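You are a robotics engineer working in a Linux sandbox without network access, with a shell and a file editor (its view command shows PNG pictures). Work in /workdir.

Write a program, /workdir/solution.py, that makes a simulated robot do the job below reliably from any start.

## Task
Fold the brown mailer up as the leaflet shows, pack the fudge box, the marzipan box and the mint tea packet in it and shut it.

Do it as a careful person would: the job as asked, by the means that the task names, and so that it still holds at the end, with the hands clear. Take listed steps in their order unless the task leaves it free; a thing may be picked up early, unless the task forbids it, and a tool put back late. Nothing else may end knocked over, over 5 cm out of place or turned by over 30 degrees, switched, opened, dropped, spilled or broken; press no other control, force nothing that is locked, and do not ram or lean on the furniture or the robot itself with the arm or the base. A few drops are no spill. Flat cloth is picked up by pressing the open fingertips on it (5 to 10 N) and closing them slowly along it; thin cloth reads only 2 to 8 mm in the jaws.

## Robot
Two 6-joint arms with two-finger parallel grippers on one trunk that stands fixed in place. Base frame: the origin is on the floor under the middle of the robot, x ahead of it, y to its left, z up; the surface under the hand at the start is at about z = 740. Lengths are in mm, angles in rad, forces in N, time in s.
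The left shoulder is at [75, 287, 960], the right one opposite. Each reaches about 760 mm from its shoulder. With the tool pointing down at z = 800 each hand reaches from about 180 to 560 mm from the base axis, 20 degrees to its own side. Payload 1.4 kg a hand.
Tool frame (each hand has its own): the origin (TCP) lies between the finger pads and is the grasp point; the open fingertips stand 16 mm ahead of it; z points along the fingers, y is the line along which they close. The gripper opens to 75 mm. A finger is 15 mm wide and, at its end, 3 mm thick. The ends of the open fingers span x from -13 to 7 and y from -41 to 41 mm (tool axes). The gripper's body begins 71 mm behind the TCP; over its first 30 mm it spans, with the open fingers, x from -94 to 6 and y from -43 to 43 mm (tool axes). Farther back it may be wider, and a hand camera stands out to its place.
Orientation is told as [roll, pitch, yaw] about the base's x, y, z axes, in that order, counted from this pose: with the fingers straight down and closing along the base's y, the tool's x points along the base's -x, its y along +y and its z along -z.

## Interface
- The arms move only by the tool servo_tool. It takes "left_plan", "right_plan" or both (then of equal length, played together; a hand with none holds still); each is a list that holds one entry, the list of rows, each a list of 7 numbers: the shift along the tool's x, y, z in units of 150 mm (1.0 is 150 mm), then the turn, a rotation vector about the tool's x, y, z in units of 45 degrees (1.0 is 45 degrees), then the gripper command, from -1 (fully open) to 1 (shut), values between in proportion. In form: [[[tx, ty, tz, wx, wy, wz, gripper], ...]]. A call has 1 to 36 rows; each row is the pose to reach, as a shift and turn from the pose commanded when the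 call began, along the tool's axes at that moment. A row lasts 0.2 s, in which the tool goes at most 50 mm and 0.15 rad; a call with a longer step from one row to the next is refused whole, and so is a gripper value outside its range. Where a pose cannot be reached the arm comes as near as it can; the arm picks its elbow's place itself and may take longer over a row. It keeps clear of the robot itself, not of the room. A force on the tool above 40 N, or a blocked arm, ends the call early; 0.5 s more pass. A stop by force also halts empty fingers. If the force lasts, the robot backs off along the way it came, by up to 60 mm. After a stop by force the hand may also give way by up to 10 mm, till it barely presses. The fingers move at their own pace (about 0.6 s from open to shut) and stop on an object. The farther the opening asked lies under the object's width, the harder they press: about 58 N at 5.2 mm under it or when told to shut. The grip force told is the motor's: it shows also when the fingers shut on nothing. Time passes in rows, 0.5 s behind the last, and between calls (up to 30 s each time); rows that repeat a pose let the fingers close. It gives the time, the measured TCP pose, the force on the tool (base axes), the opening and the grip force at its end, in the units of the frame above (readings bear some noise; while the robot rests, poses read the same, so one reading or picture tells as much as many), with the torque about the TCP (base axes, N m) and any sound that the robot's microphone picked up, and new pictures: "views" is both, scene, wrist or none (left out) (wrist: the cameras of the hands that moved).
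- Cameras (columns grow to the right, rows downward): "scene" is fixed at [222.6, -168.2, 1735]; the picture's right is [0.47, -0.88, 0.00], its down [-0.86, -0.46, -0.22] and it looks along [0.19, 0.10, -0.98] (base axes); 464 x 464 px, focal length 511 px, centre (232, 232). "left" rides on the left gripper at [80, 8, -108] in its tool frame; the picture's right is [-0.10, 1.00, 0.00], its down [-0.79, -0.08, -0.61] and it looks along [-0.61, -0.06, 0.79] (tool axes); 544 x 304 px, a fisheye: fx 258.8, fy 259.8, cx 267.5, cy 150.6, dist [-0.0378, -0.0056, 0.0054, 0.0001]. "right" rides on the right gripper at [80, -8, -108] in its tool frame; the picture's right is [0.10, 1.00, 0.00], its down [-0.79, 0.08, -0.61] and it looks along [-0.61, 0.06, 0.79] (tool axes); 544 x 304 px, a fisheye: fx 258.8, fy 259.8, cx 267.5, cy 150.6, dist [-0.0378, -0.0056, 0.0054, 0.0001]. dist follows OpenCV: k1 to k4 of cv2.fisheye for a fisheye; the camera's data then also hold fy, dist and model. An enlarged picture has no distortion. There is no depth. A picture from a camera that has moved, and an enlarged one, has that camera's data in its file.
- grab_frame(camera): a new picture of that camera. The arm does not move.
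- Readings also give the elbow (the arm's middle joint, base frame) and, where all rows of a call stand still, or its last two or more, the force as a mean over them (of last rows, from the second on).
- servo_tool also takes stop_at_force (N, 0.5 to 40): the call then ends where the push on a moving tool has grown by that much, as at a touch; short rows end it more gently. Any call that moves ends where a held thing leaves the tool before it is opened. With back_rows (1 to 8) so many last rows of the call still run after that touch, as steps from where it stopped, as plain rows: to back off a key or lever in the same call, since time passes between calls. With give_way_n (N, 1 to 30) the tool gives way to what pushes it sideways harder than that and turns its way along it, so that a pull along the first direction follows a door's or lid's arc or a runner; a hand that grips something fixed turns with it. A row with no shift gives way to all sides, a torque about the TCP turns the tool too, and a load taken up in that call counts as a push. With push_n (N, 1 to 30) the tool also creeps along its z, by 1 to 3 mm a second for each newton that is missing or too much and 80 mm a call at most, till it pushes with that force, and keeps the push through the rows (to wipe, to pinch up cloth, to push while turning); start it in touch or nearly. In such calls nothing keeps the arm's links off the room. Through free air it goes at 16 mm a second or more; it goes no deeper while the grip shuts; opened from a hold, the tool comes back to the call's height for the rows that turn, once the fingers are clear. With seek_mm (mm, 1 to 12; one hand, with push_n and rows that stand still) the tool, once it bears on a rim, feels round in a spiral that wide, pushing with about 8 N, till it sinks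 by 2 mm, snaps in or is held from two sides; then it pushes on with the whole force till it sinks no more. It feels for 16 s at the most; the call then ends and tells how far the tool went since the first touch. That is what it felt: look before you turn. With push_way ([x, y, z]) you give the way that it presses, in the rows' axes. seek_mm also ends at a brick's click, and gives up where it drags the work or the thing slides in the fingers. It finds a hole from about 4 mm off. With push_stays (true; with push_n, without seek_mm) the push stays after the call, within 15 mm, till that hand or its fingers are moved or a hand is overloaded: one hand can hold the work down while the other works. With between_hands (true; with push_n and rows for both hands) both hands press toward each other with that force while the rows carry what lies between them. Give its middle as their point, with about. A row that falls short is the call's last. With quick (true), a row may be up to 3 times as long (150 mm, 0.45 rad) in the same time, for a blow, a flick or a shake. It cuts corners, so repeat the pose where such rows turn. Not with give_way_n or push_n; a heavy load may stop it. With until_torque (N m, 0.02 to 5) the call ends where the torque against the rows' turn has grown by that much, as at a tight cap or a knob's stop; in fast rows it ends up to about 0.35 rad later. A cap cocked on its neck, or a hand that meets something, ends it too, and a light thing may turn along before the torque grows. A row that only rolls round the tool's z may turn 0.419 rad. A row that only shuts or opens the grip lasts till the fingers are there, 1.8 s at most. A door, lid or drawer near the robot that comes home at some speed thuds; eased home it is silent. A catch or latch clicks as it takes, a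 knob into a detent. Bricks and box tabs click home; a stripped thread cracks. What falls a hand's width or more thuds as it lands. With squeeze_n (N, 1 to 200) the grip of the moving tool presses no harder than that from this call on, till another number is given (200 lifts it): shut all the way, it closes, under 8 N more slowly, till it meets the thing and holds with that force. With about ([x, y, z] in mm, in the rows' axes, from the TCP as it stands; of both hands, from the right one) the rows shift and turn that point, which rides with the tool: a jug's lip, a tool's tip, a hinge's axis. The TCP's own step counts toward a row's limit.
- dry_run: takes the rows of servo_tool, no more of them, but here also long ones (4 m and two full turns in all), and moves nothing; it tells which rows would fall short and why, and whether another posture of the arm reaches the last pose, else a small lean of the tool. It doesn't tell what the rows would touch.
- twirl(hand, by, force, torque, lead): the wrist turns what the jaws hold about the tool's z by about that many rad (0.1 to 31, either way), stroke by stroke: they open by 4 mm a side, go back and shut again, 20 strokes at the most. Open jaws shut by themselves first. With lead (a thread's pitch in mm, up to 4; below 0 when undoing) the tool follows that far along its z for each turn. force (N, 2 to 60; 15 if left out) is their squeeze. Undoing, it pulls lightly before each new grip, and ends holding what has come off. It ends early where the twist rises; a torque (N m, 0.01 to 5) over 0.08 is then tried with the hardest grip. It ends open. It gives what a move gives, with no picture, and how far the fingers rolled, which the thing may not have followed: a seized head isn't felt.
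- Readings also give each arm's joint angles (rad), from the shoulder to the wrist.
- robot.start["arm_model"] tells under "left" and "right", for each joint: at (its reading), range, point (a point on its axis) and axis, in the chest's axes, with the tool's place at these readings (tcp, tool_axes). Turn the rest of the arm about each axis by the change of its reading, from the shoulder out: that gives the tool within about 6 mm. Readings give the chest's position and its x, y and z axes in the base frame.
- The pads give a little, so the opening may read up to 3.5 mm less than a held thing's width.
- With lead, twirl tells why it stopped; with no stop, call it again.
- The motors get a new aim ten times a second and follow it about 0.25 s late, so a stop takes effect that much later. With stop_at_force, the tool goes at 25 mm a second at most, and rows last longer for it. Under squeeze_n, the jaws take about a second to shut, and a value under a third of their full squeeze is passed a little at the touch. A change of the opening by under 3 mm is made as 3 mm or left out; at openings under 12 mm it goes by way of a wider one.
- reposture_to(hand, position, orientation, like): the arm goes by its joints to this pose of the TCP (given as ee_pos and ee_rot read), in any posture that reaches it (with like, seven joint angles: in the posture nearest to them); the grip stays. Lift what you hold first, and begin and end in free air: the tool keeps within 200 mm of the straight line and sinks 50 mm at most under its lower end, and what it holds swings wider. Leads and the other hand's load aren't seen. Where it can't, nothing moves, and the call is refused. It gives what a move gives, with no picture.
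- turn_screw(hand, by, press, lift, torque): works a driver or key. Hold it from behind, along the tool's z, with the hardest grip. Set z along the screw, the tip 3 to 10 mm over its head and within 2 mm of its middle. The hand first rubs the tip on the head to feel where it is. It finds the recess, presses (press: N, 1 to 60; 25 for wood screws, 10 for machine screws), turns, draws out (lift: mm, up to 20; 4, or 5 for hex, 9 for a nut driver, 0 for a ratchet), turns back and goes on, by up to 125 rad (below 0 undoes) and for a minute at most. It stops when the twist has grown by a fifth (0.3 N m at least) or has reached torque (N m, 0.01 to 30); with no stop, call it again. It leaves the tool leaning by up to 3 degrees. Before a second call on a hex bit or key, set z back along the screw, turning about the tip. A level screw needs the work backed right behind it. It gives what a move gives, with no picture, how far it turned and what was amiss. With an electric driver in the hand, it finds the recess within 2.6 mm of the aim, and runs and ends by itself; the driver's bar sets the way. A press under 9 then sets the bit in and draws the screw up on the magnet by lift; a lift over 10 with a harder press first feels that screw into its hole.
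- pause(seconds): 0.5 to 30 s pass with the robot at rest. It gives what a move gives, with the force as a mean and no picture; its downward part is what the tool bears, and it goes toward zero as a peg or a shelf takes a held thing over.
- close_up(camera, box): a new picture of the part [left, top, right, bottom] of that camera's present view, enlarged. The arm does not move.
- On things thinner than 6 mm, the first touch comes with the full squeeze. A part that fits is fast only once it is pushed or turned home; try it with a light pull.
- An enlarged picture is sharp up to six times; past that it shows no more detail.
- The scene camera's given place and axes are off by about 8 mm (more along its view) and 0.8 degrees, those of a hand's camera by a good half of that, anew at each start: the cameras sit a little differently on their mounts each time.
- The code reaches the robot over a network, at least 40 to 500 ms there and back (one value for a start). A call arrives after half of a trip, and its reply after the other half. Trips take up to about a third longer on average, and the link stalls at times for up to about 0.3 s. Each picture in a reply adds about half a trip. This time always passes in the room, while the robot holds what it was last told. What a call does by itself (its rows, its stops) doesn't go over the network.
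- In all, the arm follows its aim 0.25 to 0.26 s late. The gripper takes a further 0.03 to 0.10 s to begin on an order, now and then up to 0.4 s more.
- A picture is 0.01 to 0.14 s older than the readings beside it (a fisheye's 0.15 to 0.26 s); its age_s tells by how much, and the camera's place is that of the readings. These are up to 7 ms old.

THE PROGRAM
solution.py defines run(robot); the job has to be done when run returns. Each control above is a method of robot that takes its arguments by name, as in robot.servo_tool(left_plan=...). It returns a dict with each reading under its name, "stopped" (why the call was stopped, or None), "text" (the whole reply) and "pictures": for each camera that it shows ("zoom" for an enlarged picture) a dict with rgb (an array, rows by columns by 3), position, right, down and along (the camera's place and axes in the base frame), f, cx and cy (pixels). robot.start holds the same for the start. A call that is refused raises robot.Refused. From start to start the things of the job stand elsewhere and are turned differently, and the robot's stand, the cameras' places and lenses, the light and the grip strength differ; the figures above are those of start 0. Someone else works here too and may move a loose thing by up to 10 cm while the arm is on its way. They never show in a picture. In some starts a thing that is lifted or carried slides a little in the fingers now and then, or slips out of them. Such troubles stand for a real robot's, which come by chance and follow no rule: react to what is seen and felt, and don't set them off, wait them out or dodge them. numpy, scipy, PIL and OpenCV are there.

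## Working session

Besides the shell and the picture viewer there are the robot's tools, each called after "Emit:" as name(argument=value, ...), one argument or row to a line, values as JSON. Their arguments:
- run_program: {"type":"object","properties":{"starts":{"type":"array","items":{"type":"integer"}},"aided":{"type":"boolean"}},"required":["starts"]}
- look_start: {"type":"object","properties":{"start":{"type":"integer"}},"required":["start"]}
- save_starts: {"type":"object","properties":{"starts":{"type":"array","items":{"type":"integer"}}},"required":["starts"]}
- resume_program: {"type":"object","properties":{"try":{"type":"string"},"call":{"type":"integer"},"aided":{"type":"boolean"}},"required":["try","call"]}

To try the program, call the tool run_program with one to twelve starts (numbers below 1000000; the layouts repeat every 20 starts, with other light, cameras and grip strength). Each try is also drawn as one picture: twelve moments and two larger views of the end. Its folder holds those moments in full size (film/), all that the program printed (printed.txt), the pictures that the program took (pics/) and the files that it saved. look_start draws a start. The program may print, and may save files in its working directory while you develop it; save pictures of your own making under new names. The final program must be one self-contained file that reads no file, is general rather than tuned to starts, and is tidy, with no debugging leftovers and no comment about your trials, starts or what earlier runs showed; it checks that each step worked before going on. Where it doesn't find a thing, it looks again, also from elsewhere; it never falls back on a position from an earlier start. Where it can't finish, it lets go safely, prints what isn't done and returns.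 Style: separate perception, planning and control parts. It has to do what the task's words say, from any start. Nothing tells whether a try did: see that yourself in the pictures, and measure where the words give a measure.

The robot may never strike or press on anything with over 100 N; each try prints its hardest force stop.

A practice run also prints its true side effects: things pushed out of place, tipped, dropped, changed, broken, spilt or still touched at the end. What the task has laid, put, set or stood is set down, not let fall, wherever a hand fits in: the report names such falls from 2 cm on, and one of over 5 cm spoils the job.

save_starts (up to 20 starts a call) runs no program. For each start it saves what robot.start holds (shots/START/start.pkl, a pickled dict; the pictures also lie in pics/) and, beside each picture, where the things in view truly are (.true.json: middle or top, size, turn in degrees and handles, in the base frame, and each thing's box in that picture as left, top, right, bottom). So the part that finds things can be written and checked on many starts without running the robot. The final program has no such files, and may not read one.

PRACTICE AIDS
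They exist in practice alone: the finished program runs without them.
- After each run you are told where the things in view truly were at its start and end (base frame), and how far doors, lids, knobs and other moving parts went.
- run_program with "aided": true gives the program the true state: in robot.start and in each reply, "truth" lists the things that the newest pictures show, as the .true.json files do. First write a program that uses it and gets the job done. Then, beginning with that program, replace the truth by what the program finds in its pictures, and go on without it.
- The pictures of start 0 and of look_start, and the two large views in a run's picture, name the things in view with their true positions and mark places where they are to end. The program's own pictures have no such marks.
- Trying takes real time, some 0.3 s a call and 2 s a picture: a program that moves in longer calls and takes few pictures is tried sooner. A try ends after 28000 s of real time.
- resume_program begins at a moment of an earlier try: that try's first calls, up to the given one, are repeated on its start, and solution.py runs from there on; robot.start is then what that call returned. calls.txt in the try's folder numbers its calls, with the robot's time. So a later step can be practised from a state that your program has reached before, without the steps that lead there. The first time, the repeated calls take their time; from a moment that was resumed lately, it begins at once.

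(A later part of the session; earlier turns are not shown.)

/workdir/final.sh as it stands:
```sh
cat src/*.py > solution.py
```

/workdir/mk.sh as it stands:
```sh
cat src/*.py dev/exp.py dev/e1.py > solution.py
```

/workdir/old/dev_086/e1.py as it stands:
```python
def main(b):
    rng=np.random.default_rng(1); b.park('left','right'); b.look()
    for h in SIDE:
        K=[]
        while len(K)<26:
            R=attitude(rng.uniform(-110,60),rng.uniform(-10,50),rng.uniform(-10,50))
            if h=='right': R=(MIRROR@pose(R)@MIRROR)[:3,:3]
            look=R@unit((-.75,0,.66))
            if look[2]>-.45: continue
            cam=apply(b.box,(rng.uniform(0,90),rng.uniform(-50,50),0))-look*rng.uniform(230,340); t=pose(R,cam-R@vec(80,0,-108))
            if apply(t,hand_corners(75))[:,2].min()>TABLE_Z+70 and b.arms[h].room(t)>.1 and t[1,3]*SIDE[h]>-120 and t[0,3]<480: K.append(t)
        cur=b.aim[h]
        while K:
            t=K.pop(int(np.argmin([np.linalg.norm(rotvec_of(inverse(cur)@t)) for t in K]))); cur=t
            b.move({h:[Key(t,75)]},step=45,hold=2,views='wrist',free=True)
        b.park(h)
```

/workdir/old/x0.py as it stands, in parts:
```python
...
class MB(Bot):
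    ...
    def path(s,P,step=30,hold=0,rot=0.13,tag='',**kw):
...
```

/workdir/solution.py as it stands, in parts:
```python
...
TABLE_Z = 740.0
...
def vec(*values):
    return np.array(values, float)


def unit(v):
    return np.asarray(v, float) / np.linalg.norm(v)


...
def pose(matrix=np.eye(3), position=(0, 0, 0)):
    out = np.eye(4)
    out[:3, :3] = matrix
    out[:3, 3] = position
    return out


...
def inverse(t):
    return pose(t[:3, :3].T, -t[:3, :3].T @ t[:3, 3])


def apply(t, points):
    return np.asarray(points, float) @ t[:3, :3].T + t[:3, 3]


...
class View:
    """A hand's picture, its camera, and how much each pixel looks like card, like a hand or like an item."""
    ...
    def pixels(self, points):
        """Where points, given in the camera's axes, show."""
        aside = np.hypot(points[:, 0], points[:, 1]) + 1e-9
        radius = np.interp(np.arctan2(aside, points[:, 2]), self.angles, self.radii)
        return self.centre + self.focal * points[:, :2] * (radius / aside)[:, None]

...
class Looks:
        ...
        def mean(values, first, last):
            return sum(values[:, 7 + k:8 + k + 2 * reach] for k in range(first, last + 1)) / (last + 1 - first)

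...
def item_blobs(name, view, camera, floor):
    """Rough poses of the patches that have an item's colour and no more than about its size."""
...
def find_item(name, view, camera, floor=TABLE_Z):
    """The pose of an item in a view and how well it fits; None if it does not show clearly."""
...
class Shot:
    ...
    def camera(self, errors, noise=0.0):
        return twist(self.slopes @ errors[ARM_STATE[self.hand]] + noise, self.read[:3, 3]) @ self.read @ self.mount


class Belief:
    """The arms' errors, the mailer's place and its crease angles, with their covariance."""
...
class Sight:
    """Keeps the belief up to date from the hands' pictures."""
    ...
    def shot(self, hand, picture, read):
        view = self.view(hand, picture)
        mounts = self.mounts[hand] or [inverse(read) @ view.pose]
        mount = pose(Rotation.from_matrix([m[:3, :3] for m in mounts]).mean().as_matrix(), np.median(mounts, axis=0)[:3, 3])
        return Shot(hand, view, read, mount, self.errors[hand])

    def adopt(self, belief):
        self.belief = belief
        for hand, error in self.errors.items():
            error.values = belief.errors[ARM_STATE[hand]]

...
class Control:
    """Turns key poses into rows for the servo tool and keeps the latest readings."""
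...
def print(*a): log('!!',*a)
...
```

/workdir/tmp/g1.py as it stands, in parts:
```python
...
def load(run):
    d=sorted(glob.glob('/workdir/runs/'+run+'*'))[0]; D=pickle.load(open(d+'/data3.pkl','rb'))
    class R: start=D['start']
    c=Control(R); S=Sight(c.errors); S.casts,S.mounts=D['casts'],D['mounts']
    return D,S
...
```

```bash
cd /workdir && sed -n 330,605p src/i_steps.py; cat dev/exp.py dev/e1.py
```

```text
            if missing:
                self.sight.spot_items(self.shots_from(lookout), missing)
        if not self.resting:
            self.rest(*SIDE)
        for name in set(names) - set(self.sight.items):
            raise Unfinished(f"the {name} was not found")

    def place_of(self, name):
        self.find_items([name])
        return self.sight.items[name]

    def fetch(self, name, hand, carriage):
        """Takes an item after a close look at it and brings it along its route."""
        seen, expected = self.sight.items, carriage.route[0]
        if OTHER[hand] not in self.resting:
            self.rest(OTHER[hand])
        del seen[name]
        above = Key(expected @ carriage.grip, OPEN)
        self.move({hand: [above.off(z=170), above.off(z=60, back=25)]}, step=45, hold=2, free=True, views="wrist")
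        if not self.sight.spot_items(self.shots([hand]), [name]) or distance(seen[name], expected) > 20:
            raise Hindered("it is not where it was")
        place = seen.pop(name)
        place = place @ turn(UP, 180 * (abs(yaw_of(inverse(expected) @ place)) > 90))
        key = Key(place @ carriage.grip, min(OPEN, ITEMS[name][1] + 26))
        self.move({hand: [key.off(z=45)]})
        if not self.lower(hand, key.off(z=2)):
            seen[name] = place
            raise Hindered("the fingers do not get down beside it")
        self.move({hand: [key.off(z=2, width=0)]}, hold=5, squeeze_n=10)
        route = [Key(t @ carriage.grip, 0) for t in carriage.route[2:]]
        if not (self.carry(name, hand, [key.off(z=CARRY_Z, width=0)], step=15) and self.carry(name, hand, route)):
            self.put_down(name, hand)
            raise Hindered("it was held up on its way")

    def check_item(self, name, hand):
        if abs(self.control.width(hand) - ITEMS[name][1]) > 6:
            raise Hindered("it is not in the hand")

    def carry(self, name, hand, keys, **options):
        """Leads a held item through keys; tells whether it got to the end."""
        arrived = self.control.move({hand: keys}, through_slips=False, **options)
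        self.check_item(name, hand)
        return arrived

    def lower(self, hand, *keys):
        """Goes down gently till a touch; tells whether the hand got about as low as the last key."""
        for _ in range(3):
            higher = [key for key in keys[:-1] if key.t[2, 3] < self.control.tool(hand)[2, 3]]
            self.control.move({hand: higher + [keys[-1]]}, step=10, through_slips=False, stop_at_force=18)
            if self.control.tool(hand)[2, 3] < keys[-1].t[2, 3] + 6:
                return True
            if self.control.force(hand)[2] > 11 or "left the tool" in str(self.control.reading["stopped"]):
                break
        return False

    def put_down(self, name, hand):
        """Sets a held item on the table below it and lets go."""
        here = Key(self.control.tool(hand), 0)
        self.lower(hand, here.off(z=TABLE_Z + 5 - apply(here.t, TIP)[2]))
        self.check_item(name, hand)
        opened = Key(self.control.tool(hand), ITEMS[name][1] + 16)
        self.move({hand: [opened, opened, opened.off(z=90, width=OPEN)]}, free=True)

    def best_move(self, name, box, areas, obstacles):
        """The hand and the carriage that bring an item to the handiest free place; None if there is no such place."""
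        place = self.place_of(name)
        hand, spots = hand_beside(box, place), free_spots(name, self.sight.items, self.sight.ground, box, areas)
        carriages = [best_carriage(self.control.arms[hand], place, spot, obstacles, FETCHING_PITCHES)
                     for spot in spots[:3] + spots[3::8]]
        return (hand, max(carriages, key=lambda way: way.feasible or way.merit)) if spots else None

    def set_down(self, name, hand, carriage):
        self.fetch(name, hand, carriage)
        self.put_down(name, hand)
        self.sight.items[name] = shift(-CARRY_Z * UP) @ carriage.route[-1]

    def put_aside(self, name, goal):
        """Moves an item that is in the way, or that the upright lid would screen."""
        def move():
            place, areas = self.place_of(name), work_areas(self.frame, goal)
            screened = place[0, 3] > WORK_X and not packing_carriage(self.control.arms, place, on_table(WORK_X, goal[1, 3], 0))[1].feasible
            return (screened or in_the_way(name, place, areas)) and self.best_move(name, goal, areas, np.zeros((0, 3)))

        self.achieve(f"putting the {name} aside", lambda: not move(), lambda: self.set_down(name, *move()))

    def pack(self, name):
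        """Packs an item; if the hand has no room for that, first moves the item or the tray."""
        arms, place = self.control.arms, self.place_of(name)
        corners = apply(inverse(self.frame), footprint(name, place))
        if (abs(corners.mean(0)[:2]) < (BASE_U, BASE_V)).all():
            self.packed[name] = corners[:, 1].min(), corners[:, 1].max()
            return
        hand, carriage = packing_carriage(arms, place, self.frame)
        if not carriage.feasible:
            move, y = self.best_move(name, self.frame, [], apply(self.frame, TRAY_RIM)), handier_y(arms, place, self.frame)
            if y is not None and not (move and move[1].feasible):
                return self.shift_tray(y)
            if move and move[1].merit > carriage.merit:
                return self.set_down(name, *move)
        self.fetch(name, hand, carriage)
        self.lay_in(name, hand, carriage.grip)

    def lay_in(self, name, hand, grip):
        """Lifts a held item over the side wall and lays it in a free slot; if it is held up, takes it out again."""
        side, (v, floor) = SIDE[hand], free_slot(name, self.packed.values())
        roll = 8 * np.sign(v) * (abs(v) > 20)

        def over(u, v, z, roll=0):
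            return Key(self.frame @ shift(u, v, CARD + z) @ turn(X, roll) @ grip, 0)

        way_in = [over(GATE_U, side * 160, CARRY_Z), over(-22, side * 155, 76), over(-15, v, 76), over(0, v, 68)]
        low, goal = floor + 3 + 0.35 * abs(roll), clear_of_wings(name, v)
        arrived = self.carry(name, hand, way_in) and self.lower(hand, over(2, v, 35, roll), over(2, v, low + 6, roll))
        self.check_item(name, hand)
        if not arrived:
            here = Key(self.control.tool(hand), 0)
            way_out = [over(-22, side * 160, 84), over(GATE_U, side * GATE_V, 84), over(GATE_U, side * GATE_V, CARRY_Z)]
            self.carry(name, hand, [here.off(z=way_out[0].t[2, 3] - here.t[2, 3])] + way_out)
            self.put_down(name, hand)
            raise Hindered("it does not go in")
        end = over(2, goal, low, roll)
        self.carry(name, hand, [over(2, goal + 1.5 * np.sign(goal - v), low + 6, roll)] * 3 + [end], step=3)
        end = end.off(width=ITEMS[name][1] + 6)
        self.move({hand: [end]}, hold=2)
        self.move({hand: [end.off(u=-7, z=24), end.off(back=60), end.off(back=110)]}, free=True)

    def is_packed(self, name):
        """Looks into the tray for an item that is not known to lie elsewhere."""
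        if name not in self.packed and name not in self.sight.items:
            hand = self.near_hand()
            self.go(hand, TRAY_LOOKOUT, step=45, hold=2, free=True, views="wrist")
            shots = self.shots([hand])
            self.sight.refine(shots, self.sight.belief.assuming(self.folded_creases(), 2, slide=2))
            span = self.sight.span_in_tray(name, shots[0])
            self.packed.update({name: span} if span else {})
            self.rest(hand)
        return name in self.packed

    def pack_items(self):
        def awkward(item):
            return not (self.is_packed(item) or packing_carriage(self.control.arms, self.place_of(item), self.frame)[1].feasible)

        for name in sorted(ITEMS, key=awkward):
            self.achieve(f"packing the {name}", lambda: self.is_packed(name), lambda: self.pack(name), tries=7)

    # -- flap, wings and lid

    def fold_flap(self):
        self.achieve("folding the tuck flap", lambda: self.angles["flap"] > 45, self.bend_flap,
                     lambda: [{"lid": 0, "flap": flap} for flap in (0, 30, 55)], ["flap", "lid"])

    def bend_flap(self):
        hand, holder = "left", "right"
        self.hold_front_wall(holder, self.angles["front"], 18, 30)
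        self.grasp(hand, flap_grip(self.angles["lid"], self.angles["flap"], 40), back=50)
        self.go(hand, flap_grip(-8, 30, 0, 0.3, 4), flap_grip(-18, 70, 0, 0.4, 6), flap_grip(-30, 100, 0, 0.5, 7), hold=25)
        self.go(hand, flap_grip(-10, 75, 0, 0.2, 1), flap_grip(12, 54, 0, 0, -2))
        self.let_go(hand)
        self.let_go(holder)

    def fold_wing(self, hand):
        wing = f"{hand} wing"
        self.achieve(f"folding the {wing}", lambda: self.angles[wing] > 93, lambda: self.sweep_wing(hand),
                     lambda: each(wing, 0, 35, 60, 80, 100), [wing])

    def sweep_wing(self, hand):
        self.hold_front_wall(OTHER[hand], self.angles["front"], 18, 30 * SIDE[hand])
        keys = wing_sweep(self.angles["lid"], self.angles[f"{hand} wing"])
        self.go(hand, keys[0].off(v=60, z=130), keys[0].off(v=40), keys[0], free=True)
        self.go(hand, *keys[1:], step=12, hold=25)
        opened = wing_key(self.angles["lid"], 100, 56)
        self.go(hand, keys[-3], opened, opened.off(v=50, z=10), free=True)
        self.let_go(OTHER[hand])

    def is_shut(self):
        """Looks from low beside the mailer, where even a slightly raised lid stands out."""
        if self.angles["lid"] > 76:
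            self.go("left", LID_LOOKOUT, step=40, hold=2, free=True, views="wrist")
            priors = [self.sight.belief.knowing({"flap": 161 - 0.8 * lid}).assuming({"lid": lid}, 4, slide=2)
                      for lid in (79, 85, 91)]
            self.sight.adopt(self.sight.likeliest(self.shots(["left"]), priors))
            self.rest("left")
        return self.angles["lid"] > 86.5

    def shut_lid(self):
        def outcomes():
            return [{"lid": lid, "flap": flap} for lid, flap in ((0, 55), (15, 58), (30, 60), (45, 62), (55, 48), (70, 100), (90, 88))]

        self.achieve("shutting the lid", self.is_shut, self.tuck, outcomes, ["lid"], tries=6)

    def tuck(self):
        hand, lid = "left", self.angles["lid"]
        try:
            if lid < 64:
                self.draw_lid_down(hand, lid)
                self.tuck_flap(hand, "right", lid)
            else:
                self.approach(hand, lid_key(lid, 0).off(z=90), lid_key(lid, 0).off(z=40))
            self.go(hand, lid_key(82, 9, 0), lid_key(90, 10), step=5)
            self.go(hand, lid_key(90, 20), step=5, hold=25)
            self.go(hand, lid_key(88, 0), step=6)
        finally:
            here = Key(self.tool(hand), OPEN)
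            self.go(hand, here, here, here.off(z=20), here.off(z=225 - here.t[2, 3]), step=20, free=True)

    def draw_lid_down(self, hand, rest):
        above = tuck_key(rest, self.angles["flap"], leverage(rest), gap=16)
        self.approach(hand, above.off(z=60), above)
        lid, flap = self.angles["lid"], self.angles["flap"]
        rows = [(lid, flap + 5)] + [row for row in ((14, flap + 12), (30, flap + 16), (45, flap + 22)) if row[0] > lid + 2]
        self.go(hand, *(tuck_key(*row, leverage(rest)) for row in rows), step=10, hold=2, views="wrist")

    def pinched(self, hand):
        """The angles of lid and flap between the fingers: as the hand's camera sees them, else as the fingertips lie."""
        lid, flap = pinched_angles(self.tool(hand), self.control.width(hand))
        priors = [self.sight.belief.assuming({"lid": lid + ahead}, 4, slide=2).assuming({"flap": flap - 2.5 * ahead})
                  for ahead in (0, 6, 12)]
        fit = self.sight.likeliest(self.shots([hand]), priors)
        return (fit.angles["lid"], fit.angles["flap"]) if fit.share > 0.6 and fit.doubt("flap") < 4 else (lid, flap)

    def tuck_flap(self, hand, stop, rest):
        """Pinches the flap in till it clears the front wall and lowers the lid, while the other hand backs the mailer."""
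        def pinch(*rows):
            self.go_both({hand: [pinch_key(*row, leverage(rest)) for row in rows],
                          stop: [backstop_key(0, max(push - 2, 1)) for *_, push in rows]}, step=5, hold=2, views="wrist")
            return self.pinched(hand)

        lid, flap = self.pinched(hand)
        self.go(stop, backstop_key(40).off(v=120, z=120), backstop_key(25).off(z=60), backstop_key(10), free=True)
        self.go(stop, backstop_key(2), step=6)
        for high, bend, push in pinch_rows(rest, flap):
            lid, flap = pinch((high, bend, push))
            if flap > TUCKING_FLAP or lid > 72:
                break
        if flap < TUCKING_FLAP - 4 or lid < high - 7:
            raise Hindered("the corner does not sit between the fingers")
        lid, flap = pinch((56, bend, push), (64, bend, push))
        if lid < 58 or flap < TUCKING_FLAP - 7:
            raise Hindered("the flap does not go in behind the front wall")
        keys = [pinch_key(71, bend - 6, push - 3, leverage(rest)), lid_key(73, 6, 20, 56, 2), lid_key(75, 6, 10, 66), lid_key(78, 7, 4)]
        self.go_both({hand: keys, stop: [backstop_key(0, max(push - 5, 1)), backstop_key(0, 1)]}, step=6)
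        self.go(stop, backstop_key(15), backstop_key(25).off(z=70))
        self.rest(stop)

    def withdraw(self, refusal):
        try:
            self.get_clear(*SIDE)
            self.rest(*SIDE)
        except (Hindered, refusal) as trouble:
            print(f"The hands could not be drawn back: {trouble}")

    def steps(self):
        return [("find the blank", self.calibrate), ("make room", self.make_room),
                ("fold the left back ear", lambda: self.fold_back_ear("left")),
                ("fold the right back ear", lambda: self.fold_back_ear("right")),
                ("raise the back wall", self.fold_back_wall), ("raise the front wall", self.fold_front_wall),
                ("fold the left front ear", lambda: self.fold_front_ear("left")),
                ("fold the right front ear", lambda: self.fold_front_ear("right")),
                ("roll the first side wall", lambda: self.roll_side(self.near_hand())),
                ("roll the second side wall", lambda: self.roll_side("right" if self.is_rolled("left") else "left")),
                ("pack the items", self.pack_items), ("fold the tuck flap", self.fold_flap),
                ("fold the right wing", lambda: self.fold_wing("right")),
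                ("fold the left wing", lambda: self.fold_wing("left")), ("shut the lid", self.shut_lid)]


def run(robot):
    job = Job(robot)
    steps = job.steps()
    for index, (_, step) in enumerate(steps):
        try:
            step()
        except (Unfinished, Hindered, robot.Refused) as trouble:
            print(f"Giving up ({trouble}). Not done: " + ", ".join(what for what, _ in steps[index:]))
            job.withdraw(robot.Refused)
            return
    print("The mailer is folded, packed and shut.")

import pickle,glob,traceback,time,copy
np.set_printoptions(precision=1,suppress=True,linewidth=200)
LOG=open('log.txt','w')
def log(*a): LOG.write(' '.join(map(str,a))+'\n'); LOG.flush()
def tname(n): return n.replace('brown mailer ','').replace('outer wall','outer').replace('inner wall','inner').replace('wall top','top').replace('lid wing','wing').replace('tuck flap','flap').replace(' wall','')
def abbr(n): return n.replace('left ','L').replace('right ','R').replace('front ear','fe').replace('back ear','be').replace('outer','out').replace('inner','in')
class Spy:
    """Wraps the robot: logs every call with the truth."""
    def __init__(s,robot): s.r=robot; s.start=robot.start; s.Refused=robot.Refused; s.job=None; s.ang={}; s.tbox=None; s.tilt=0; s.items={}; s.shown={}; s.n=0; s.truth(robot.start)
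    def truth(s,r):
        o=[]
        for t in r.get('truth',[]):
            if t['name']=='brown mailer':
                s.tbox=on_table(*t['centre'][:2],t['yaw']+90); s.tilt=t['tilt']; m='M%s%.0f'%(vec(*t['centre'][:2]),t['yaw']+90)+(' t%d'%t['tilt'] if t['tilt'] else '')
                if m!=s.shown.get('M'): o.append(m); s.shown['M']=m
            elif 'now' in t and 'mailer' in t['name']:
                n=tname(t['name']); s.ang[n]=t['now']
                if abs(t['now']-s.shown.get(n,0))>1.5: o.append('%s=%.0f'%(abbr(n),t['now'])); s.shown[n]=t['now']
            elif t['name'] in ITEMS: s.items[t['name']]=t
        return ' '.join(sorted(o))
    def __getattr__(s,name):
        def f(**k):
            if WATCH and name=='servo_tool' and s.job.stage in WATCH: k['views']='wrist'
            r=getattr(s.r,name)(**k); s.n+=1; j=s.job
            if name=='grab_frame': log('  grab',s.truth(r)); j.control.reading={**j.control.reading,'pictures':{**j.control.reading.get('pictures',{}),**r['pictures']}}; return r
            t='#%.1f '%r['clock']
            if name!='grab_frame':
                j.control.reading=r; Q=j.frame[:3,:3].T
                for h in SIDE:
                    if h+'_plan' in k: t+='%s%s F%s w%.0f%s '%(h[0].upper(),apply(inverse(j.frame)@j.control.tool(h),TIP).round(),(Q@j.control.force(h)).round(),r[h+'_width'],'/%.0f'%r[h+'_finger_force'] if r[h+'_finger_force']>3 and r[h+'_width']>3 else '')
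            ex={k[:26]:str(v)[:70] for k,v in r.items() if k=='heard' or 'out of' in k}
            log(t,(r['stopped'] or '').replace('the force on the tool passed its ','').replace('stopped in ','')[:60],s.truth(r),ex or ''); return r
        return f
JOINT=False; WATCH=(); FIX=False; FIRST=0; LAST=99
class Dev(Job):
    MEMORY=('packed','home','locked')
    def __init__(s,robot):
        s.spy=Spy(robot); s.spy.job=s; Job.__init__(s,s.spy); s.stage=-1; s.states=[]; s.data=[]; s.sg=0
    def move(s,plans,**k):
        for h,keys in plans.items():
            c=s.control; A=c.arms[h]
            m=min([A.room(A.loaded(c.errors[h].read_pose(q.t),q.force,q.at,q.moment)) for q in keys if np.linalg.norm(q.force)>1]+[1])
            if m<REACH_MARGIN: log('EASED',h[0],'%.2f'%m,traceback.extract_stack()[-4].name,traceback.extract_stack()[-4].lineno)
        try: return Job.move(s,plans,**k)
        finally:
            for h in plans if JOINT else ():
                c=s.control; A=c.arms[h]; key=plans[h][-1]; q=lambda t: A.solve(t)[0]; rd=c.errors[h].read_pose(key.t); cm=c.command(h,key)
                log('   want',apply(inverse(s.frame)@key.t,TIP).round(),'room %.2f'%A.room(cm),'lean %.0f/%.0f'%tuple(np.degrees(np.arcsin(t[0,2])) for t in (c.tool(h),key.t)))
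    def dump(s):
        r=s.control.reading; S=s.sight; b=S.belief
        s.states.append(dict(clock=r['clock'],pos={h:vec(*r[h+'_ee_pos']) for h in SIDE},stage=s.stage,aim=dict(s.control.aim),opening=dict(s.control.opening),frame=s.frame,resting=set(s.resting),
            belief=(b.errors,b.box,b.angles,b.covariance),ground=S.ground and S.ground.free,items=dict(S.items),casts=S.casts,mounts=S.mounts,ang=dict(s.spy.ang),extra={k:copy.deepcopy(getattr(s,k)) for k in getattr(s,'MEMORY',())}))
        pickle.dump(s.states,open('state3.pkl','wb'))
    def restore(s):
        r=s.spy.start; c=[]
        for f in sorted(glob.glob('/workdir/runs/*/state3.pkl'))[::-1][:150]:
            for st in pickle.load(open(f,'rb')): c.append((abs(st['clock']-r['clock'])*.3+sum(abs(vec(*r[h+'_ee_pos'])-st['pos'][h]).sum() for h in SIDE),-len(c),st,f))
        d,_,st,f=min(c,key=lambda x:(round(x[0],1),-x[1])); log('resume',round(d,1),f[14:28],'stage',st['stage'])
        s.control.aim=dict(st['aim']); s.control.opening=dict(st['opening']); s.frame=st['frame']; s.resting=st['resting']; S=s.sight
        S.adopt(Belief(*st['belief'])); S.items=st['items']; S.casts=st['casts']; S.mounts=st['mounts']; s.spy.ang={**st['ang'],**s.spy.ang}; s.spy.shown=dict(s.spy.ang)
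        S.ground=Ground.__new__(Ground); S.ground.free=st['ground'] if st.get('ground') is not None else np.ones((120,220),bool)
        for k,v in st['extra'].items(): setattr(s,k,v)
        return st['stage']
    def shots(s,hands):
        out=Job.shots(s,hands)
        for sh in out: s.keep(sh)
        return out
    def keep(s,sh):
        p={k:v for k,v in s.control.picture(sh.hand).items() if k!='rgb'} if sh.hand in s.control.reading.get('pictures',{}) else None
        if p: sh.raw=(sh.hand,p,cv2.imencode('.png',sh.view.rgb)[1],sh.read)
    def compare(s):
        b=s.sight.belief; T=s.spy
        if T.tbox is None: return ''
        A={**T.ang,'base':T.tilt}; o=''
        if T.tilt<3: o='d%s%.1f'%((b.box[:2,3]-T.tbox[:2,3]).round(),yaw_of(b.box)-yaw_of(T.tbox))
        return o+' '+' '.join('%s:%.0f/%.0f'%(abbr(n),b.angles[n],A[n]) for n in A if abs(b.angles[n]-A[n])>3.5 and n not in s.locked)
    def record(s,kind,shots,priors):
        s.data.append(dict(kind=kind,stage=s.stage,clock=s.control.reading['clock'],shots=[getattr(sh,'raw',None) for sh in shots],priors=[(p.errors,p.box,p.angles,p.covariance) for p in priors],ang={**s.spy.ang,'base':s.spy.tilt},tbox=s.spy.tbox,items=dict(s.spy.items)))
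    def survey(s,outcomes=({},),measure=(),*a,**k):
        n=[]; S=s.sight; ranked=Sight.ranked
        def spy(shots,priors): n[:]=[shots,priors]; return ranked(S,shots,priors)
        S.ranked=spy
        try: Job.survey(s,outcomes,measure,*a,**k)
        finally:
            if n: s.record('survey',*n)
        b=S.belief; log('SURVEY n%d sh%.2f'%(len(n[0]),b.share),' '.join('%s=%.0f~%.1f'%(abbr(m),b.angles[m],b.doubt(m)) for m in measure),s.compare())
        if FIX and s.spy.tbox is not None:
            A={**s.spy.ang,'base':s.spy.tilt if s.spy.tilt>3 else 0}; bad={m:A[m] for m in A if abs(A[m]-b.angles[m])>7}
            if bad: log('FIXED',[abbr(m) for m in bad]); S.adopt(n[1][0].assuming(A,1,slide=10).searched(n[0]).fitted(n[0])); s.follow_belief()
        s.dump()
    def glance(s,h,*a,**k):
        S=s.sight; n=[]; hands=h; pre=inverse(s.frame)@s.control.tool(h)
        def spy(shots,prior): n and log('  reglance after sh%.2f'%n[2].share); n[:]=[shots,[prior],Sight.refine(S,shots,prior)]; return n[2]
        S.refine=spy
        try: Job.glance(s,hands,*a,**k)
        finally:
            del S.refine; s.record('glance',*n[:2]); post=inverse(s.frame)@s.control.tool(h)
            log('  glance sh%.2f/%d'%(n[2].share,n[2].support),(apply(post,TIP)-apply(pre,TIP)).round(),s.compare())
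    def calibrate(s):
        Job.calibrate(s); log('CAL',[len(s.sight.mounts[h]) for h in SIDE],s.sight.belief.share.round(2),s.compare(),list(s.sight.items),s.sight.belief.errors); s.dump()
    def fetch(s,name,h,c):
        t=s.spy.items.get(name); p=c.route[0]
        if t: log('fetch',name[:4],(p[:2,3]-t['centre'][:2]).round(),'%.0f'%wrap(yaw_of(p)-t['yaw'],180),'at',p[:2,3].round(),'yaw %.0f merit %.2f'%(yaw_of(p),c.merit),'pitch %.0f'%np.degrees(np.arcsin(c.grip[0,2])),'to',c.route[-1][:2,3].round())
        return Job.fetch(s,name,h,c)
    def pinched(s,h):
        r=Job.pinched(s,h); log('  pinched',vec(*r),'felt',vec(*pinched_angles(s.tool(h),s.control.width(h))),'true',s.spy.ang.get('lid'),s.spy.ang.get('flap')); return r
    def is_shut(s):
        r=Job.is_shut(s); log('shut?',r,'%.1f~%.1f sh%.2f'%(s.angles['lid'],s.sight.belief.doubt('lid'),s.sight.belief.share),s.spy.ang.get('lid')); return r
    def is_packed(s,name):
        n=name in s.packed or name in s.sight.items; r=Job.is_packed(s,name); t=s.spy.items.get(name)
        if not n: log('packed?',name[:4],r and vec(*s.packed[name]),t and s.spy.tbox is not None and (apply(inverse(s.spy.tbox),t['centre']).round(),'%.0f'%wrap(t['yaw']-yaw_of(s.spy.tbox),180),t.get('tilt')))
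        return r
def print(*a): log('!!',*a)
def run(robot):
    j=Dev(robot); t0=time.process_time()
    try:
        first=j.restore() if robot.start['clock']>0.5 else 0
        main(j,first)
    except Exception: log('!!',traceback.format_exc()[-300:])
    log('END stage',j.stage,'cpu %d'%(time.process_time()-t0),'calls',j.spy.n,{abbr(k):round(v) for k,v in j.spy.ang.items()})
    pickle.dump(dict(data=j.data,casts=j.sight.casts,mounts=j.sight.mounts,start={k:v for k,v in robot.start.items() if k!='pictures'}),open('data3.pkl','wb'))
def steps(j,first,last=99):
    for i,(name,f) in enumerate(j.steps()):
        if first<=i<=last and not(i==0 and j.sight.belief): j.stage=i; log('== %d'%i,name); f()
FIX=False; WATCH=()
def fine(j,stage,least=3):
    go=j.go_both
    def g(plans,**k):
        h=max(plans,key=lambda h:len(plans[h])); keys=plans[h]
        if j.stage in stage and len(keys)>=least and not k.get('free'):
            for q in keys: go({**plans,h:[q]},**{**k,'hold':k.get('hold',1) if q is keys[-1] else 0}); log('    want',apply(q.t,TIP).round())
            return
        return go(plans,**k)
    j.go_both=g
def main(j,first): steps(j,first)
```

```bash
cd /workdir && sh final.sh && python3 -c "import solution" && cat tmp/g1.py | head -40 && cat tmp/s1.py | head -40 && ls runs | tail -5
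```

```text
import sys; sys.path.insert(0,'/workdir/dev')
from lib import *
def load(run):
    d=sorted(glob.glob('/workdir/runs/'+run+'*'))[0]; D=pickle.load(open(d+'/data3.pkl','rb'))
    class R: start=D['start']
    c=Control(R); S=Sight(c.errors); S.casts,S.mounts=D['casts'],D['mounts']
    return D,S
def shots_of(S,rec):
    out=[]
    for raw in rec['shots']:
        h,p,png,read=raw; out.append(S.shot(h,{**p,'rgb':cv2.imdecode(png,1)},read))
    return out
def draw(shots,b,layer=None):
    ims=[]
    for sh in shots:
        v=sh.view; im=v.rgb[...,::-1].copy() if layer is None else (255*np.dstack([v.dark,np.maximum.reduce(list(v.items.values())),v.card])).astype(np.uint8)
        o=Shape(inverse(sh.camera(b.errors))@b.box,[b.angles[n] for n in NAMES]).outline(v)
        for p,bi in zip(v.pixels(o.points),o.before_itself): cv2.circle(im,tuple(int(x) for x in p),1,(255,255,0) if bi else (255,255,255),-1)
        ims.append(im)
    return np.hstack(ims)
if __name__=='__main__':
    D,S=load(sys.argv[1]); rows=[]
    recs=[r for r in D['data'] if r['stage']==int(sys.argv[2]) and r['kind']==sys.argv[3]]
    for i in sys.argv[4:]:
        r=recs[int(i)]; sh=shots_of(S,r); p=Belief(*r['priors'][0]); f=p.fitted(sh); print(f.share,f.support,f.against,(f.box-p.box)[:3,3],np.median(S.casts[sh[0].hand],0),np.exp(np.median(sh[0].view.light[GRIPPER_IN_PICTURE])))
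        rows.append(np.hstack([draw(sh[:1],p),draw(sh[:1],f,1)]))
    cv2.imwrite('/workdir/tmp/a.png',np.vstack(rows))
import sys,json; sys.path.insert(0,'/workdir/tmp')
exec(open('/workdir/tmp/g1.py').read().split("if __name__")[0])
def last(run):
    d='/workdir/runs/'+run; D=pickle.load(open(d+'/data3.pkl','rb'))
    class R: start=D['start']
    c=Control(R); S=Sight(c.errors); S.casts,S.mounts=D['casts'],D['mounts']
    st=pickle.load(open(d+'/state3.pkl','rb'))[-1]; b=Belief(*st['belief'])
    rec=[r for r in D['data'] if r['kind']=='survey'][-1]; h,p,png,read=[r for r in rec['shots'] if r[0]=='left'][0]
    nominal=inverse(read)@View({**p,'rgb':cv2.imdecode(png,1)},(0,0)).pose
    f=sorted(glob.glob(d+'/pics/*_left.png'))[-1]; P=json.load(open(f[:-3]+'json')); P['rgb']=cv2.imread(f)[...,::-1].copy()
    sh=S.shot('left',P,View(P,(0,0)).pose@inverse(nominal))
    return S,b,sh,rec
if __name__=='__main__':
  rows=[]
  for run in sys.argv[1:]:
    S,b,sh,rec=last(run); print(run,'true',rec['ang']['lid'],'survey %.1f'%b.angles['lid'])
    fs=[]
    for lid in (78,84,91):
        f=b.knowing({'flap':88+.8*(91.5-lid)}).assuming({'lid':lid},4,slide=2).fitted([sh]); fs.append(f); print('   %d -> %.1f~%.1f sh%.2f sup%.0f score%.1f'%(lid,f.angles['lid'],f.doubt('lid'),f.share,f.support,f.score))
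    pr=[b.knowing({'flap':88+.8*(91.5-lid)}).assuming({'lid':lid},4,slide=2) for lid in (80,91)]
    print('   with survey shots',[(round(f.angles['lid'],1),round(f.score)) for f in (p.fitted(shots_of(S,rec)[:2]+[sh]) for p in pr)])
    rows.append(draw([sh],max(fs,key=lambda f:f.score)))
  rows+=[0*rows[0]]*(len(rows)%2)
  cv2.imwrite('/workdir/tmp/a.png',np.vstack([np.hstack(rows[i:i+2]) for i in range(0,len(rows),2)]))
145_start18
145_start19
145_start6
145_start8
145_start9
```

Emit:
run_program(
  starts=[21,22],
  aided=false,
)

```text
start 21: the program ran to its end; ended at 926 s after 359 calls; force stops 1, the hardest at 46 N; side effects: none; picture: runs/146_start21/film.png
truly, at the start (base frame, mm): brown mailer middle [379.0, 29.0, 741.0], turned -77.0 degrees; fudge box middle [516.0, 246.0, 749.0], turned -25.0 degrees; brown mailer inside top [382.0, 30.0, 743.0], turned -77.0 degrees; marzipan box middle [363.0, -273.0, 749.0], turned 38.0 degrees; mint tea packet middle [530.0, -155.0, 749.0], turned 134.0 degrees; brown mailer right front ear middle [317.0, -104.0, 741.0], turned to -0.0 degrees (shut 90.0, open 0.0); brown mailer left outer wall middle [351.0, 151.0, 741.0], turned to -0.0 degrees (shut 90.0, open 0.0); brown mailer left front ear middle [266.0, 122.0, 741.0], turned to -0.0 degrees (shut 90.0, open 0.0); brown mailer left wall top middle [343.0, 185.0, 741.0], turned to 0.0 degrees (shut 90.0, open 0.0); brown mailer front wall middle [291.0, 9.0, 741.0], turned to 0.0 degrees (shut 90.0, open 0.0); brown mailer right outer wall middle [406.0, -93.0, 741.0], turned to -0.0 degrees (shut 90.0, open 0.0); brown mailer right wall top middle [414.0, -127.0, 741.0], turned to 0.0 degrees (shut 90.0, open 0.0);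 brown mailer right inner wall middle [421.0, -161.0, 741.0], turned to 0.0 degrees (shut 90.0, open 0.0); brown mailer left inner wall middle [336.0, 218.0, 741.0], turned to 0.0 degrees (shut 90.0, open 0.0); brown mailer left back ear middle [440.0, 162.0, 741.0], turned to 0.0 degrees (shut 90.0, open 0.0); brown mailer back wall middle [467.0, 49.0, 741.0], turned to -0.0 degrees (shut 90.0, open 0.0)
truly, at the end (base frame, mm): brown mailer middle [353.0, 20.0, 741.0], turned -89.0 degrees; brown mailer left wall top middle [352.0, 110.0, 805.0], turned to 78.2 degrees (shut 90.0, open 0.0); brown mailer right wall top middle [354.0, -71.0, 805.0], turned to 81.5 degrees (shut 90.0, open 0.0); brown mailer left outer wall middle [352.0, 113.0, 773.0], turned to 89.7 degrees (shut 90.0, open 0.0); brown mailer right outer wall middle [354.0, -74.0, 773.0], turned to 89.6 degrees (shut 90.0, open 0.0); brown mailer left inner wall middle [352.0, 106.0, 775.0], turned to 101.0 degrees (shut 90.0, open 0.0); brown mailer right inner wall middle [354.0, -67.0, 775.0], turned to 97.8 degrees (shut 90.0, open 0.0); long slat middle [411.0, -353.0, 770.0], turned -180.0 degrees; brown mailer lid middle [354.0, 20.0, 802.0], turned to 91.5 degrees (shut 90.0, open 0.0); brown mailer front wall middle [294.0, 19.0, 773.0], turned to 89.3 degrees (shut 90.0, open 0.0); brown mailer tuck flap middle [297.0, 19.0, 772.0], turned to 88.1 degrees (shut 90.0, open 0.0); short slat middle [411.0, -393.0, 770.0], turned -180.0 degrees; brown mailer back wall middle [411.0, 20.0, 773.0], turned to 90.8 degrees (shut 90.0, open 0.0); waste strainer middle [311.0, 481.0, 765.0], turned -90.0 degrees; slat stand middle [411.0, -413.0, 752.0], turned -90.0 degrees; long slat middle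 [411.0, -433.0, 770.0], turned -180.0 degrees
truly, parts that move: brown mailer right front ear turns from 90 (shut) to 0 (open) degrees: -0 at the start, -13.8 to 142.2 on the way, 89.5 at the end; brown mailer left outer wall turns from 90 (shut) to 0 (open) degrees: -0 at the start, -0 to 90.5 on the way, 89.7 at the end; brown mailer left front ear turns from 90 (shut) to 0 (open) degrees: -0 at the start, -13.8 to 145.9 on the way, 89.5 at the end; brown mailer left wall top turns from 90 (shut) to 0 (open) degrees: 0 at the start, 0 to 80.2 on the way, 78.2 at the end; brown mailer front wall turns from 90 (shut) to 0 (open) degrees: 0 at the start, 0 to 142.9 on the way, 89.3 at the end; brown mailer right outer wall turns from 90 (shut) to 0 (open) degrees: -0 at the start, -0 to 90.4 on the way, 89.6 at the end; brown mailer right wall top turns from 90 (shut) to 0 (open) degrees: 0 at the start, 0 to 97 on the way, 81.5 at the end; brown mailer right inner wall turns from 90 (shut) to 0 (open) degrees: 0 at the start, 0 to 107.1 on the way, 97.8 at the end
rolling the left wall: stopped in row 2 (left hand): the force on the tool passed its limit at 46 N (the readings are from after the stop); the commanded pose is now the measured one
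packing the mint tea packet: it is not where it was
packing the mint tea packet: it is not where it was
The mailer is folded, packed and shut.

start 22: the program ran to its end; ended at 747 s after 301 calls; force stops 2, the hardest at 44 N; side effects: none; picture: runs/146_start22/film.png
truly, at the start (base frame, mm): brown mailer middle [343.0, 41.0, 741.0], turned -59.0 degrees; fudge box middle [593.0, 267.0, 749.0], turned -36.0 degrees; brown mailer inside top [346.0, 43.0, 743.0], turned -59.0 degrees; marzipan box middle [282.0, -226.0, 749.0], turned 26.0 degrees; mint tea packet middle [597.0, -202.0, 749.0], turned -40.0 degrees; brown mailer right front ear middle [326.0, -104.0, 741.0], turned to -0.0 degrees (shut 90.0, open 0.0); brown mailer right outer wall middle [407.0, -66.0, 741.0], turned to -0.0 degrees (shut 90.0, open 0.0); brown mailer right wall top middle [425.0, -96.0, 741.0], turned to 0.0 degrees (shut 90.0, open 0.0); brown mailer left outer wall middle [279.0, 148.0, 741.0], turned to -0.0 degrees (shut 90.0, open 0.0); brown mailer right inner wall middle [442.0, -126.0, 741.0], turned to 0.0 degrees (shut 90.0, open 0.0); brown mailer left wall top middle [261.0, 178.0, 741.0], turned to 0.0 degrees (shut 90.0, open 0.0); brown mailer front wall middle [265.0, -5.0, 741.0], turned to 0.0 degrees (shut 90.0, open 0.0); brown mailer left back ear middle [360.0, 187.0, 741.0], turned to 0.0 degrees (shut 90.0, open 0.0); brown mailer left inner wall middle [243.0, 208.0, 741.0], turned to 0.0 degrees (shut 90.0, open 0.0); brown mailer left front ear middle [207.0, 95.0, 741.0], turned to -0.0 degrees (shut 90.0, open 0.0); long slat middle [411.0, -303.0, 770.0], turned -180.0 degrees
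truly, at the end (base frame, mm): brown mailer middle [361.0, 57.0, 741.0], turned -88.0 degrees; fudge box middle [593.0, 267.0, 749.0], turned -36.0 degrees; brown mailer inside top [365.0, 57.0, 743.0], turned -88.0 degrees; marzipan box middle [282.0, -226.0, 749.0], turned 26.0 degrees; mint tea packet middle [597.0, -202.0, 749.0], turned -40.0 degrees; brown mailer left wall top middle [357.0, 190.0, 794.0], turned to 37.8 degrees (shut 90.0, open 0.0); brown mailer left inner wall middle [358.0, 161.0, 809.0], turned to 69.7 degrees (shut 90.0, open 0.0); brown mailer right front ear middle [326.0, -43.0, 775.0], turned to 69.1 degrees (shut 90.0, open 0.0); brown mailer right inner wall middle [368.0, -137.0, 742.0], turned to -0.0 degrees (shut 90.0, open 0.0); brown mailer left outer wall middle [358.0, 170.0, 766.0], turned to 51.2 degrees (shut 90.0, open 0.0); brown mailer left front ear middle [322.0, 149.0, 775.0], turned to 82.8 degrees (shut 90.0, open 0.0); brown mailer right wall top middle [366.0, -103.0, 742.0], turned to 0.0 degrees (shut 90.0, open 0.0); brown mailer right outer wall middle [365.0, -68.0, 742.0], turned to 0.4 degrees (shut 90.0, open 0.0); brown mailer left back ear middle [419.0, 149.0, 781.0], turned to 89.6 degrees (shut 90.0, open 0.0); brown mailer right back ear middle [425.0, -32.0, 781.0], turned to 87.2 degrees (shut 90.0, open 0.0); long slat middle [411.0, -303.0, 770.0], turned -180.0 degrees
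truly, parts that move: brown mailer right front ear turns from 90 (shut) to 0 (open) degrees: -0 at the start, -14.6 to 144.1 on the way, 69.1 at the end; brown mailer right outer wall turns from 90 (shut) to 0 (open) degrees: -0 at the start, -0 to 8.9 on the way, 0.4 at the end; brown mailer right wall top turns from 90 (shut) to 0 (open) degrees: 0 at the start, 0 to 0.1 on the way, 0 at the end; brown mailer left outer wall turns from 90 (shut) to 0 (open) degrees: -0 at the start, -0 to 90.6 on the way, 51.2 at the end; brown mailer right inner wall turns from 90 (shut) to 0 (open) degrees: 0 at the start, 0 to 0 on the way, -0 at the end; brown mailer left wall top turns from 90 (shut) to 0 (open) degrees: 0 at the start, 0 to 68 on the way, 37.8 at the end; brown mailer front wall turns from 90 (shut) to 0 (open) degrees: 0 at the start, 0 to 143.3 on the way, 82.8 at the end; brown mailer left back ear turns from 90 (shut) to 0 (open) degrees: 0 at the start, 0 to 152.7 on the way, 89.6 at the end
raising the back wall: a pose is out of reach
raising the back wall: the mailer is not where it was
rolling the left wall: stopped in row 2 (left hand): the force on the tool passed its limit at 42 N (the readings are from after the stop); the commanded pose is now the measured one
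rolling the left wall: stopped in row 8 (left hand): the force on the tool passed its limit at 44 N (the readings are from after the stop); the commanded pose is now the measured one
Giving up (rolling the left wall). Not done: roll the first side wall, roll the second side wall, pack the items, fold the tuck flap, fold the right wing, fold the left wing, shut the lid
```

```bash
cd /workdir && cp solution.py old/solution_146.py && sh mk.sh && cat > tmp/m9.py <<'EOF'
import sys,json; sys.path.insert(0,'/workdir/tmp')
exec(open('/workdir/tmp/g1.py').read().split("if __name__")[0])
def build(run,files):
    d='/workdir/runs/'+run; D=pickle.load(open(d+'/data3.pkl','rb'))
    class R: start=D['start']
    c=Control(R); S=Sight(c.errors); S.casts,S.mounts=D['casts'],D['mounts']
    st=pickle.load(open(d+'/state3.pkl','rb'))[-1]; b=Belief(*st['belief']); S.adopt(b)
    out=[]
    for f in files:
        h='left' if 'left' in f else 'right'
        p=D['start']
        P=json.load(open(d+'/pics/'+f+'.json')); P['rgb']=cv2.imread(d+'/pics/'+f+'.png')[...,::-1].copy()
        s=1 if h=='left' else -1
        A=np.column_stack([unit((-.1*s,1,0)),unit((-.79,-.08*s,-.61)),unit((-.61,-.06*s,.79))]); nominal=pose(Rotation.from_matrix(A).as_matrix(),(80,8*s,-108))
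        out.append(S.shot(h,P,View(P,(0,0)).pose@inverse(nominal)))
    return S,b,out
if __name__=='__main__':
    S,b,shs=build('145_start9',['010_right','012_right','015_right'])
    rows=[]
    for sh in shs:
        v=sh.view; cam=sh.camera(b.errors)
        print(len(list(item_blobs('mint tea packet',v,cam,TABLE_Z))),find_item('mint tea packet',v,cam))
        px=v.pixels(apply(inverse(cam),[vec(585,-213,755)]))[0].astype(int); x,y=px
        print(px,v.red[y-3:y+4,x-3:x+4].mean(),v.yellow[y-3:y+4,x-3:x+4].mean(),np.exp(v.light[y,x]),np.median(S.casts['right'],0))
        rows.append(np.hstack([v.rgb[...,::-1],(255*np.dstack([v.dark,v.items['mint tea packet'],v.card])).astype(np.uint8)]))
    cv2.imwrite('/workdir/tmp/a.png',np.vstack(rows))
EOF
cat dev/lib.py | head -20; python3 tmp/m9.py
```

```text
import sys,glob,pickle,os
for f in sorted(glob.glob('/workdir/src/*.py')): exec(compile(open(f).read(),f,'exec'),globals())
np.set_printoptions(precision=2,suppress=True,linewidth=200)
START=pickle.load(open('/workdir/shots/5/start.pkl','rb'))
ARMS={h:Arm(START,h) for h in SIDE}
def margin(h,keys,box,side=None):
    m=9
    for k in keys:
        k=k.on_side(side or h).moved(box); a=ARMS[h]
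        m=min(m,a.solve(k.t)[1],a.solve(a.loaded(k.t,k.force,k.at,k.moment))[1])
        P=apply(k.t,hand_corners(k.width)); pts=a.forward(a.solve(k.t)[0])[1]
        P=np.vstack([P,pts[3:5]]); r=np.r_[np.zeros(len(P)-2),59,49]
        g=np.hypot(np.maximum(P[:,0]-TRUNK_FRONT,0),np.maximum(P[:,2]-TRUNK_TOP,0))-r
        if g.min()<5: m=min(m,-0.99)
    return m
def rmap(jobs,xs=range(280,401,20),ys=(-60,0,60,120),rs=(-20,0,20)):
    print('x\\y,rot',*['%d,%d'%(y,r) for r in rs for y in ys])
    for x in xs: print(x,*[('| ' if y==ys[0] else '')+'%3d'%np.clip(100*min(margin(j[0],j[1],on_table(x,y,r),*j[2:]) for j in jobs),-99,99) for r in rs for y in ys])
def low(keys): return [int(apply(k.t,hand_corners(k.width))[hand_corners(0)[:,2]<10,2].min()) for k in keys]
def box_cloud(lo,hi):
2 None
[212 117] -0.40775615 0.4040455 116.65553 [-0.01 -0.01]
2 None
[153  40] -0.47095758 0.44579542 92.10811 [-0.01 -0.01]
2 None
[303 116] -0.46289036 0.4347603 96.23126 [-0.01 -0.01]
```

View /workdir/tmp/a.png

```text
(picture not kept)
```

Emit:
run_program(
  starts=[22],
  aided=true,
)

```text
start 22: the program ran to its end; ended at 866 s after 324 calls; force stops 0; side effects: none; picture: runs/147_start22/film.png
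truly, at the start (base frame, mm): brown mailer middle [343.0, 41.0, 741.0], turned -59.0 degrees; fudge box middle [593.0, 267.0, 749.0], turned -36.0 degrees; brown mailer inside top [346.0, 43.0, 743.0], turned -59.0 degrees; marzipan box middle [282.0, -226.0, 749.0], turned 26.0 degrees; mint tea packet middle [597.0, -202.0, 749.0], turned -40.0 degrees; brown mailer right front ear middle [326.0, -104.0, 741.0], turned to -0.0 degrees (shut 90.0, open 0.0); brown mailer right outer wall middle [407.0, -66.0, 741.0], turned to -0.0 degrees (shut 90.0, open 0.0); brown mailer right wall top middle [425.0, -96.0, 741.0], turned to 0.0 degrees (shut 90.0, open 0.0); brown mailer left outer wall middle [279.0, 148.0, 741.0], turned to -0.0 degrees (shut 90.0, open 0.0); brown mailer right inner wall middle [442.0, -126.0, 741.0], turned to 0.0 degrees (shut 90.0, open 0.0); brown mailer left wall top middle [261.0, 178.0, 741.0], turned to 0.0 degrees (shut 90.0, open 0.0); brown mailer front wall middle [265.0, -5.0, 741.0], turned to 0.0 degrees (shut 90.0, open 0.0); brown mailer left back ear middle [360.0, 187.0, 741.0], turned to 0.0 degrees (shut 90.0, open 0.0); brown mailer left inner wall middle [243.0, 208.0, 741.0], turned to 0.0 degrees (shut 90.0, open 0.0); brown mailer left front ear middle [207.0, 95.0, 741.0], turned to -0.0 degrees (shut 90.0, open 0.0); long slat middle [411.0, -303.0, 770.0], turned -180.0 degrees
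truly, at the end (base frame, mm): brown mailer middle [350.0, 29.0, 741.0], turned -87.0 degrees; brown mailer left wall top middle [346.0, 119.0, 805.0], turned to 80.6 degrees (shut 90.0, open 0.0); brown mailer right wall top middle [354.0, -61.0, 805.0], turned to 81.6 degrees (shut 90.0, open 0.0); brown mailer left outer wall middle [346.0, 123.0, 773.0], turned to 89.6 degrees (shut 90.0, open 0.0); brown mailer left inner wall middle [346.0, 116.0, 775.0], turned to 98.7 degrees (shut 90.0, open 0.0); brown mailer right outer wall middle [355.0, -64.0, 773.0], turned to 89.6 degrees (shut 90.0, open 0.0); brown mailer right inner wall middle [354.0, -57.0, 775.0], turned to 97.7 degrees (shut 90.0, open 0.0); brown mailer right lid wing middle [355.0, -49.0, 779.0], turned to 98.0 degrees (shut 90.0, open 0.0); long slat middle [411.0, -303.0, 770.0], turned -180.0 degrees; short slat middle [411.0, -343.0, 770.0], turned -180.0 degrees; brown mailer lid middle [351.0, 29.0, 802.0], turned to 91.5 degrees (shut 90.0, open 0.0); brown mailer front wall middle [291.0, 27.0, 773.0], turned to 89.3 degrees (shut 90.0, open 0.0); long slat middle [411.0, -383.0, 770.0], turned -180.0 degrees; slat stand middle [411.0, -363.0, 752.0], turned -90.0 degrees; brown mailer back wall middle [409.0, 32.0, 773.0], turned to 90.8 degrees (shut 90.0, open 0.0); short slat middle [411.0, -423.0, 770.0], turned -180.0 degrees
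truly, parts that move: brown mailer right front ear turns from 90 (shut) to 0 (open) degrees: -0 at the start, -13.6 to 143.4 on the way, 89.5 at the end; brown mailer right outer wall turns from 90 (shut) to 0 (open) degrees: -0 at the start, -0 to 90.4 on the way, 89.6 at the end; brown mailer right wall top turns from 90 (shut) to 0 (open) degrees: 0 at the start, 0 to 98.6 on the way, 81.6 at the end; brown mailer left outer wall turns from 90 (shut) to 0 (open) degrees: -0 at the start, -0 to 90.4 on the way, 89.6 at the end; brown mailer right inner wall turns from 90 (shut) to 0 (open) degrees: 0 at the start, 0 to 106.4 on the way, 97.7 at the end; brown mailer left wall top turns from 90 (shut) to 0 (open) degrees: 0 at the start, 0 to 82.8 on the way, 80.6 at the end; brown mailer front wall turns from 90 (shut) to 0 (open) degrees: 0 at the start, 0 to 142.8 on the way, 89.3 at the end; brown mailer left back ear turns from 90 (shut) to 0 (open) degrees: 0 at the start, 0 to 151.9 on the way, 89.5 at the end
```

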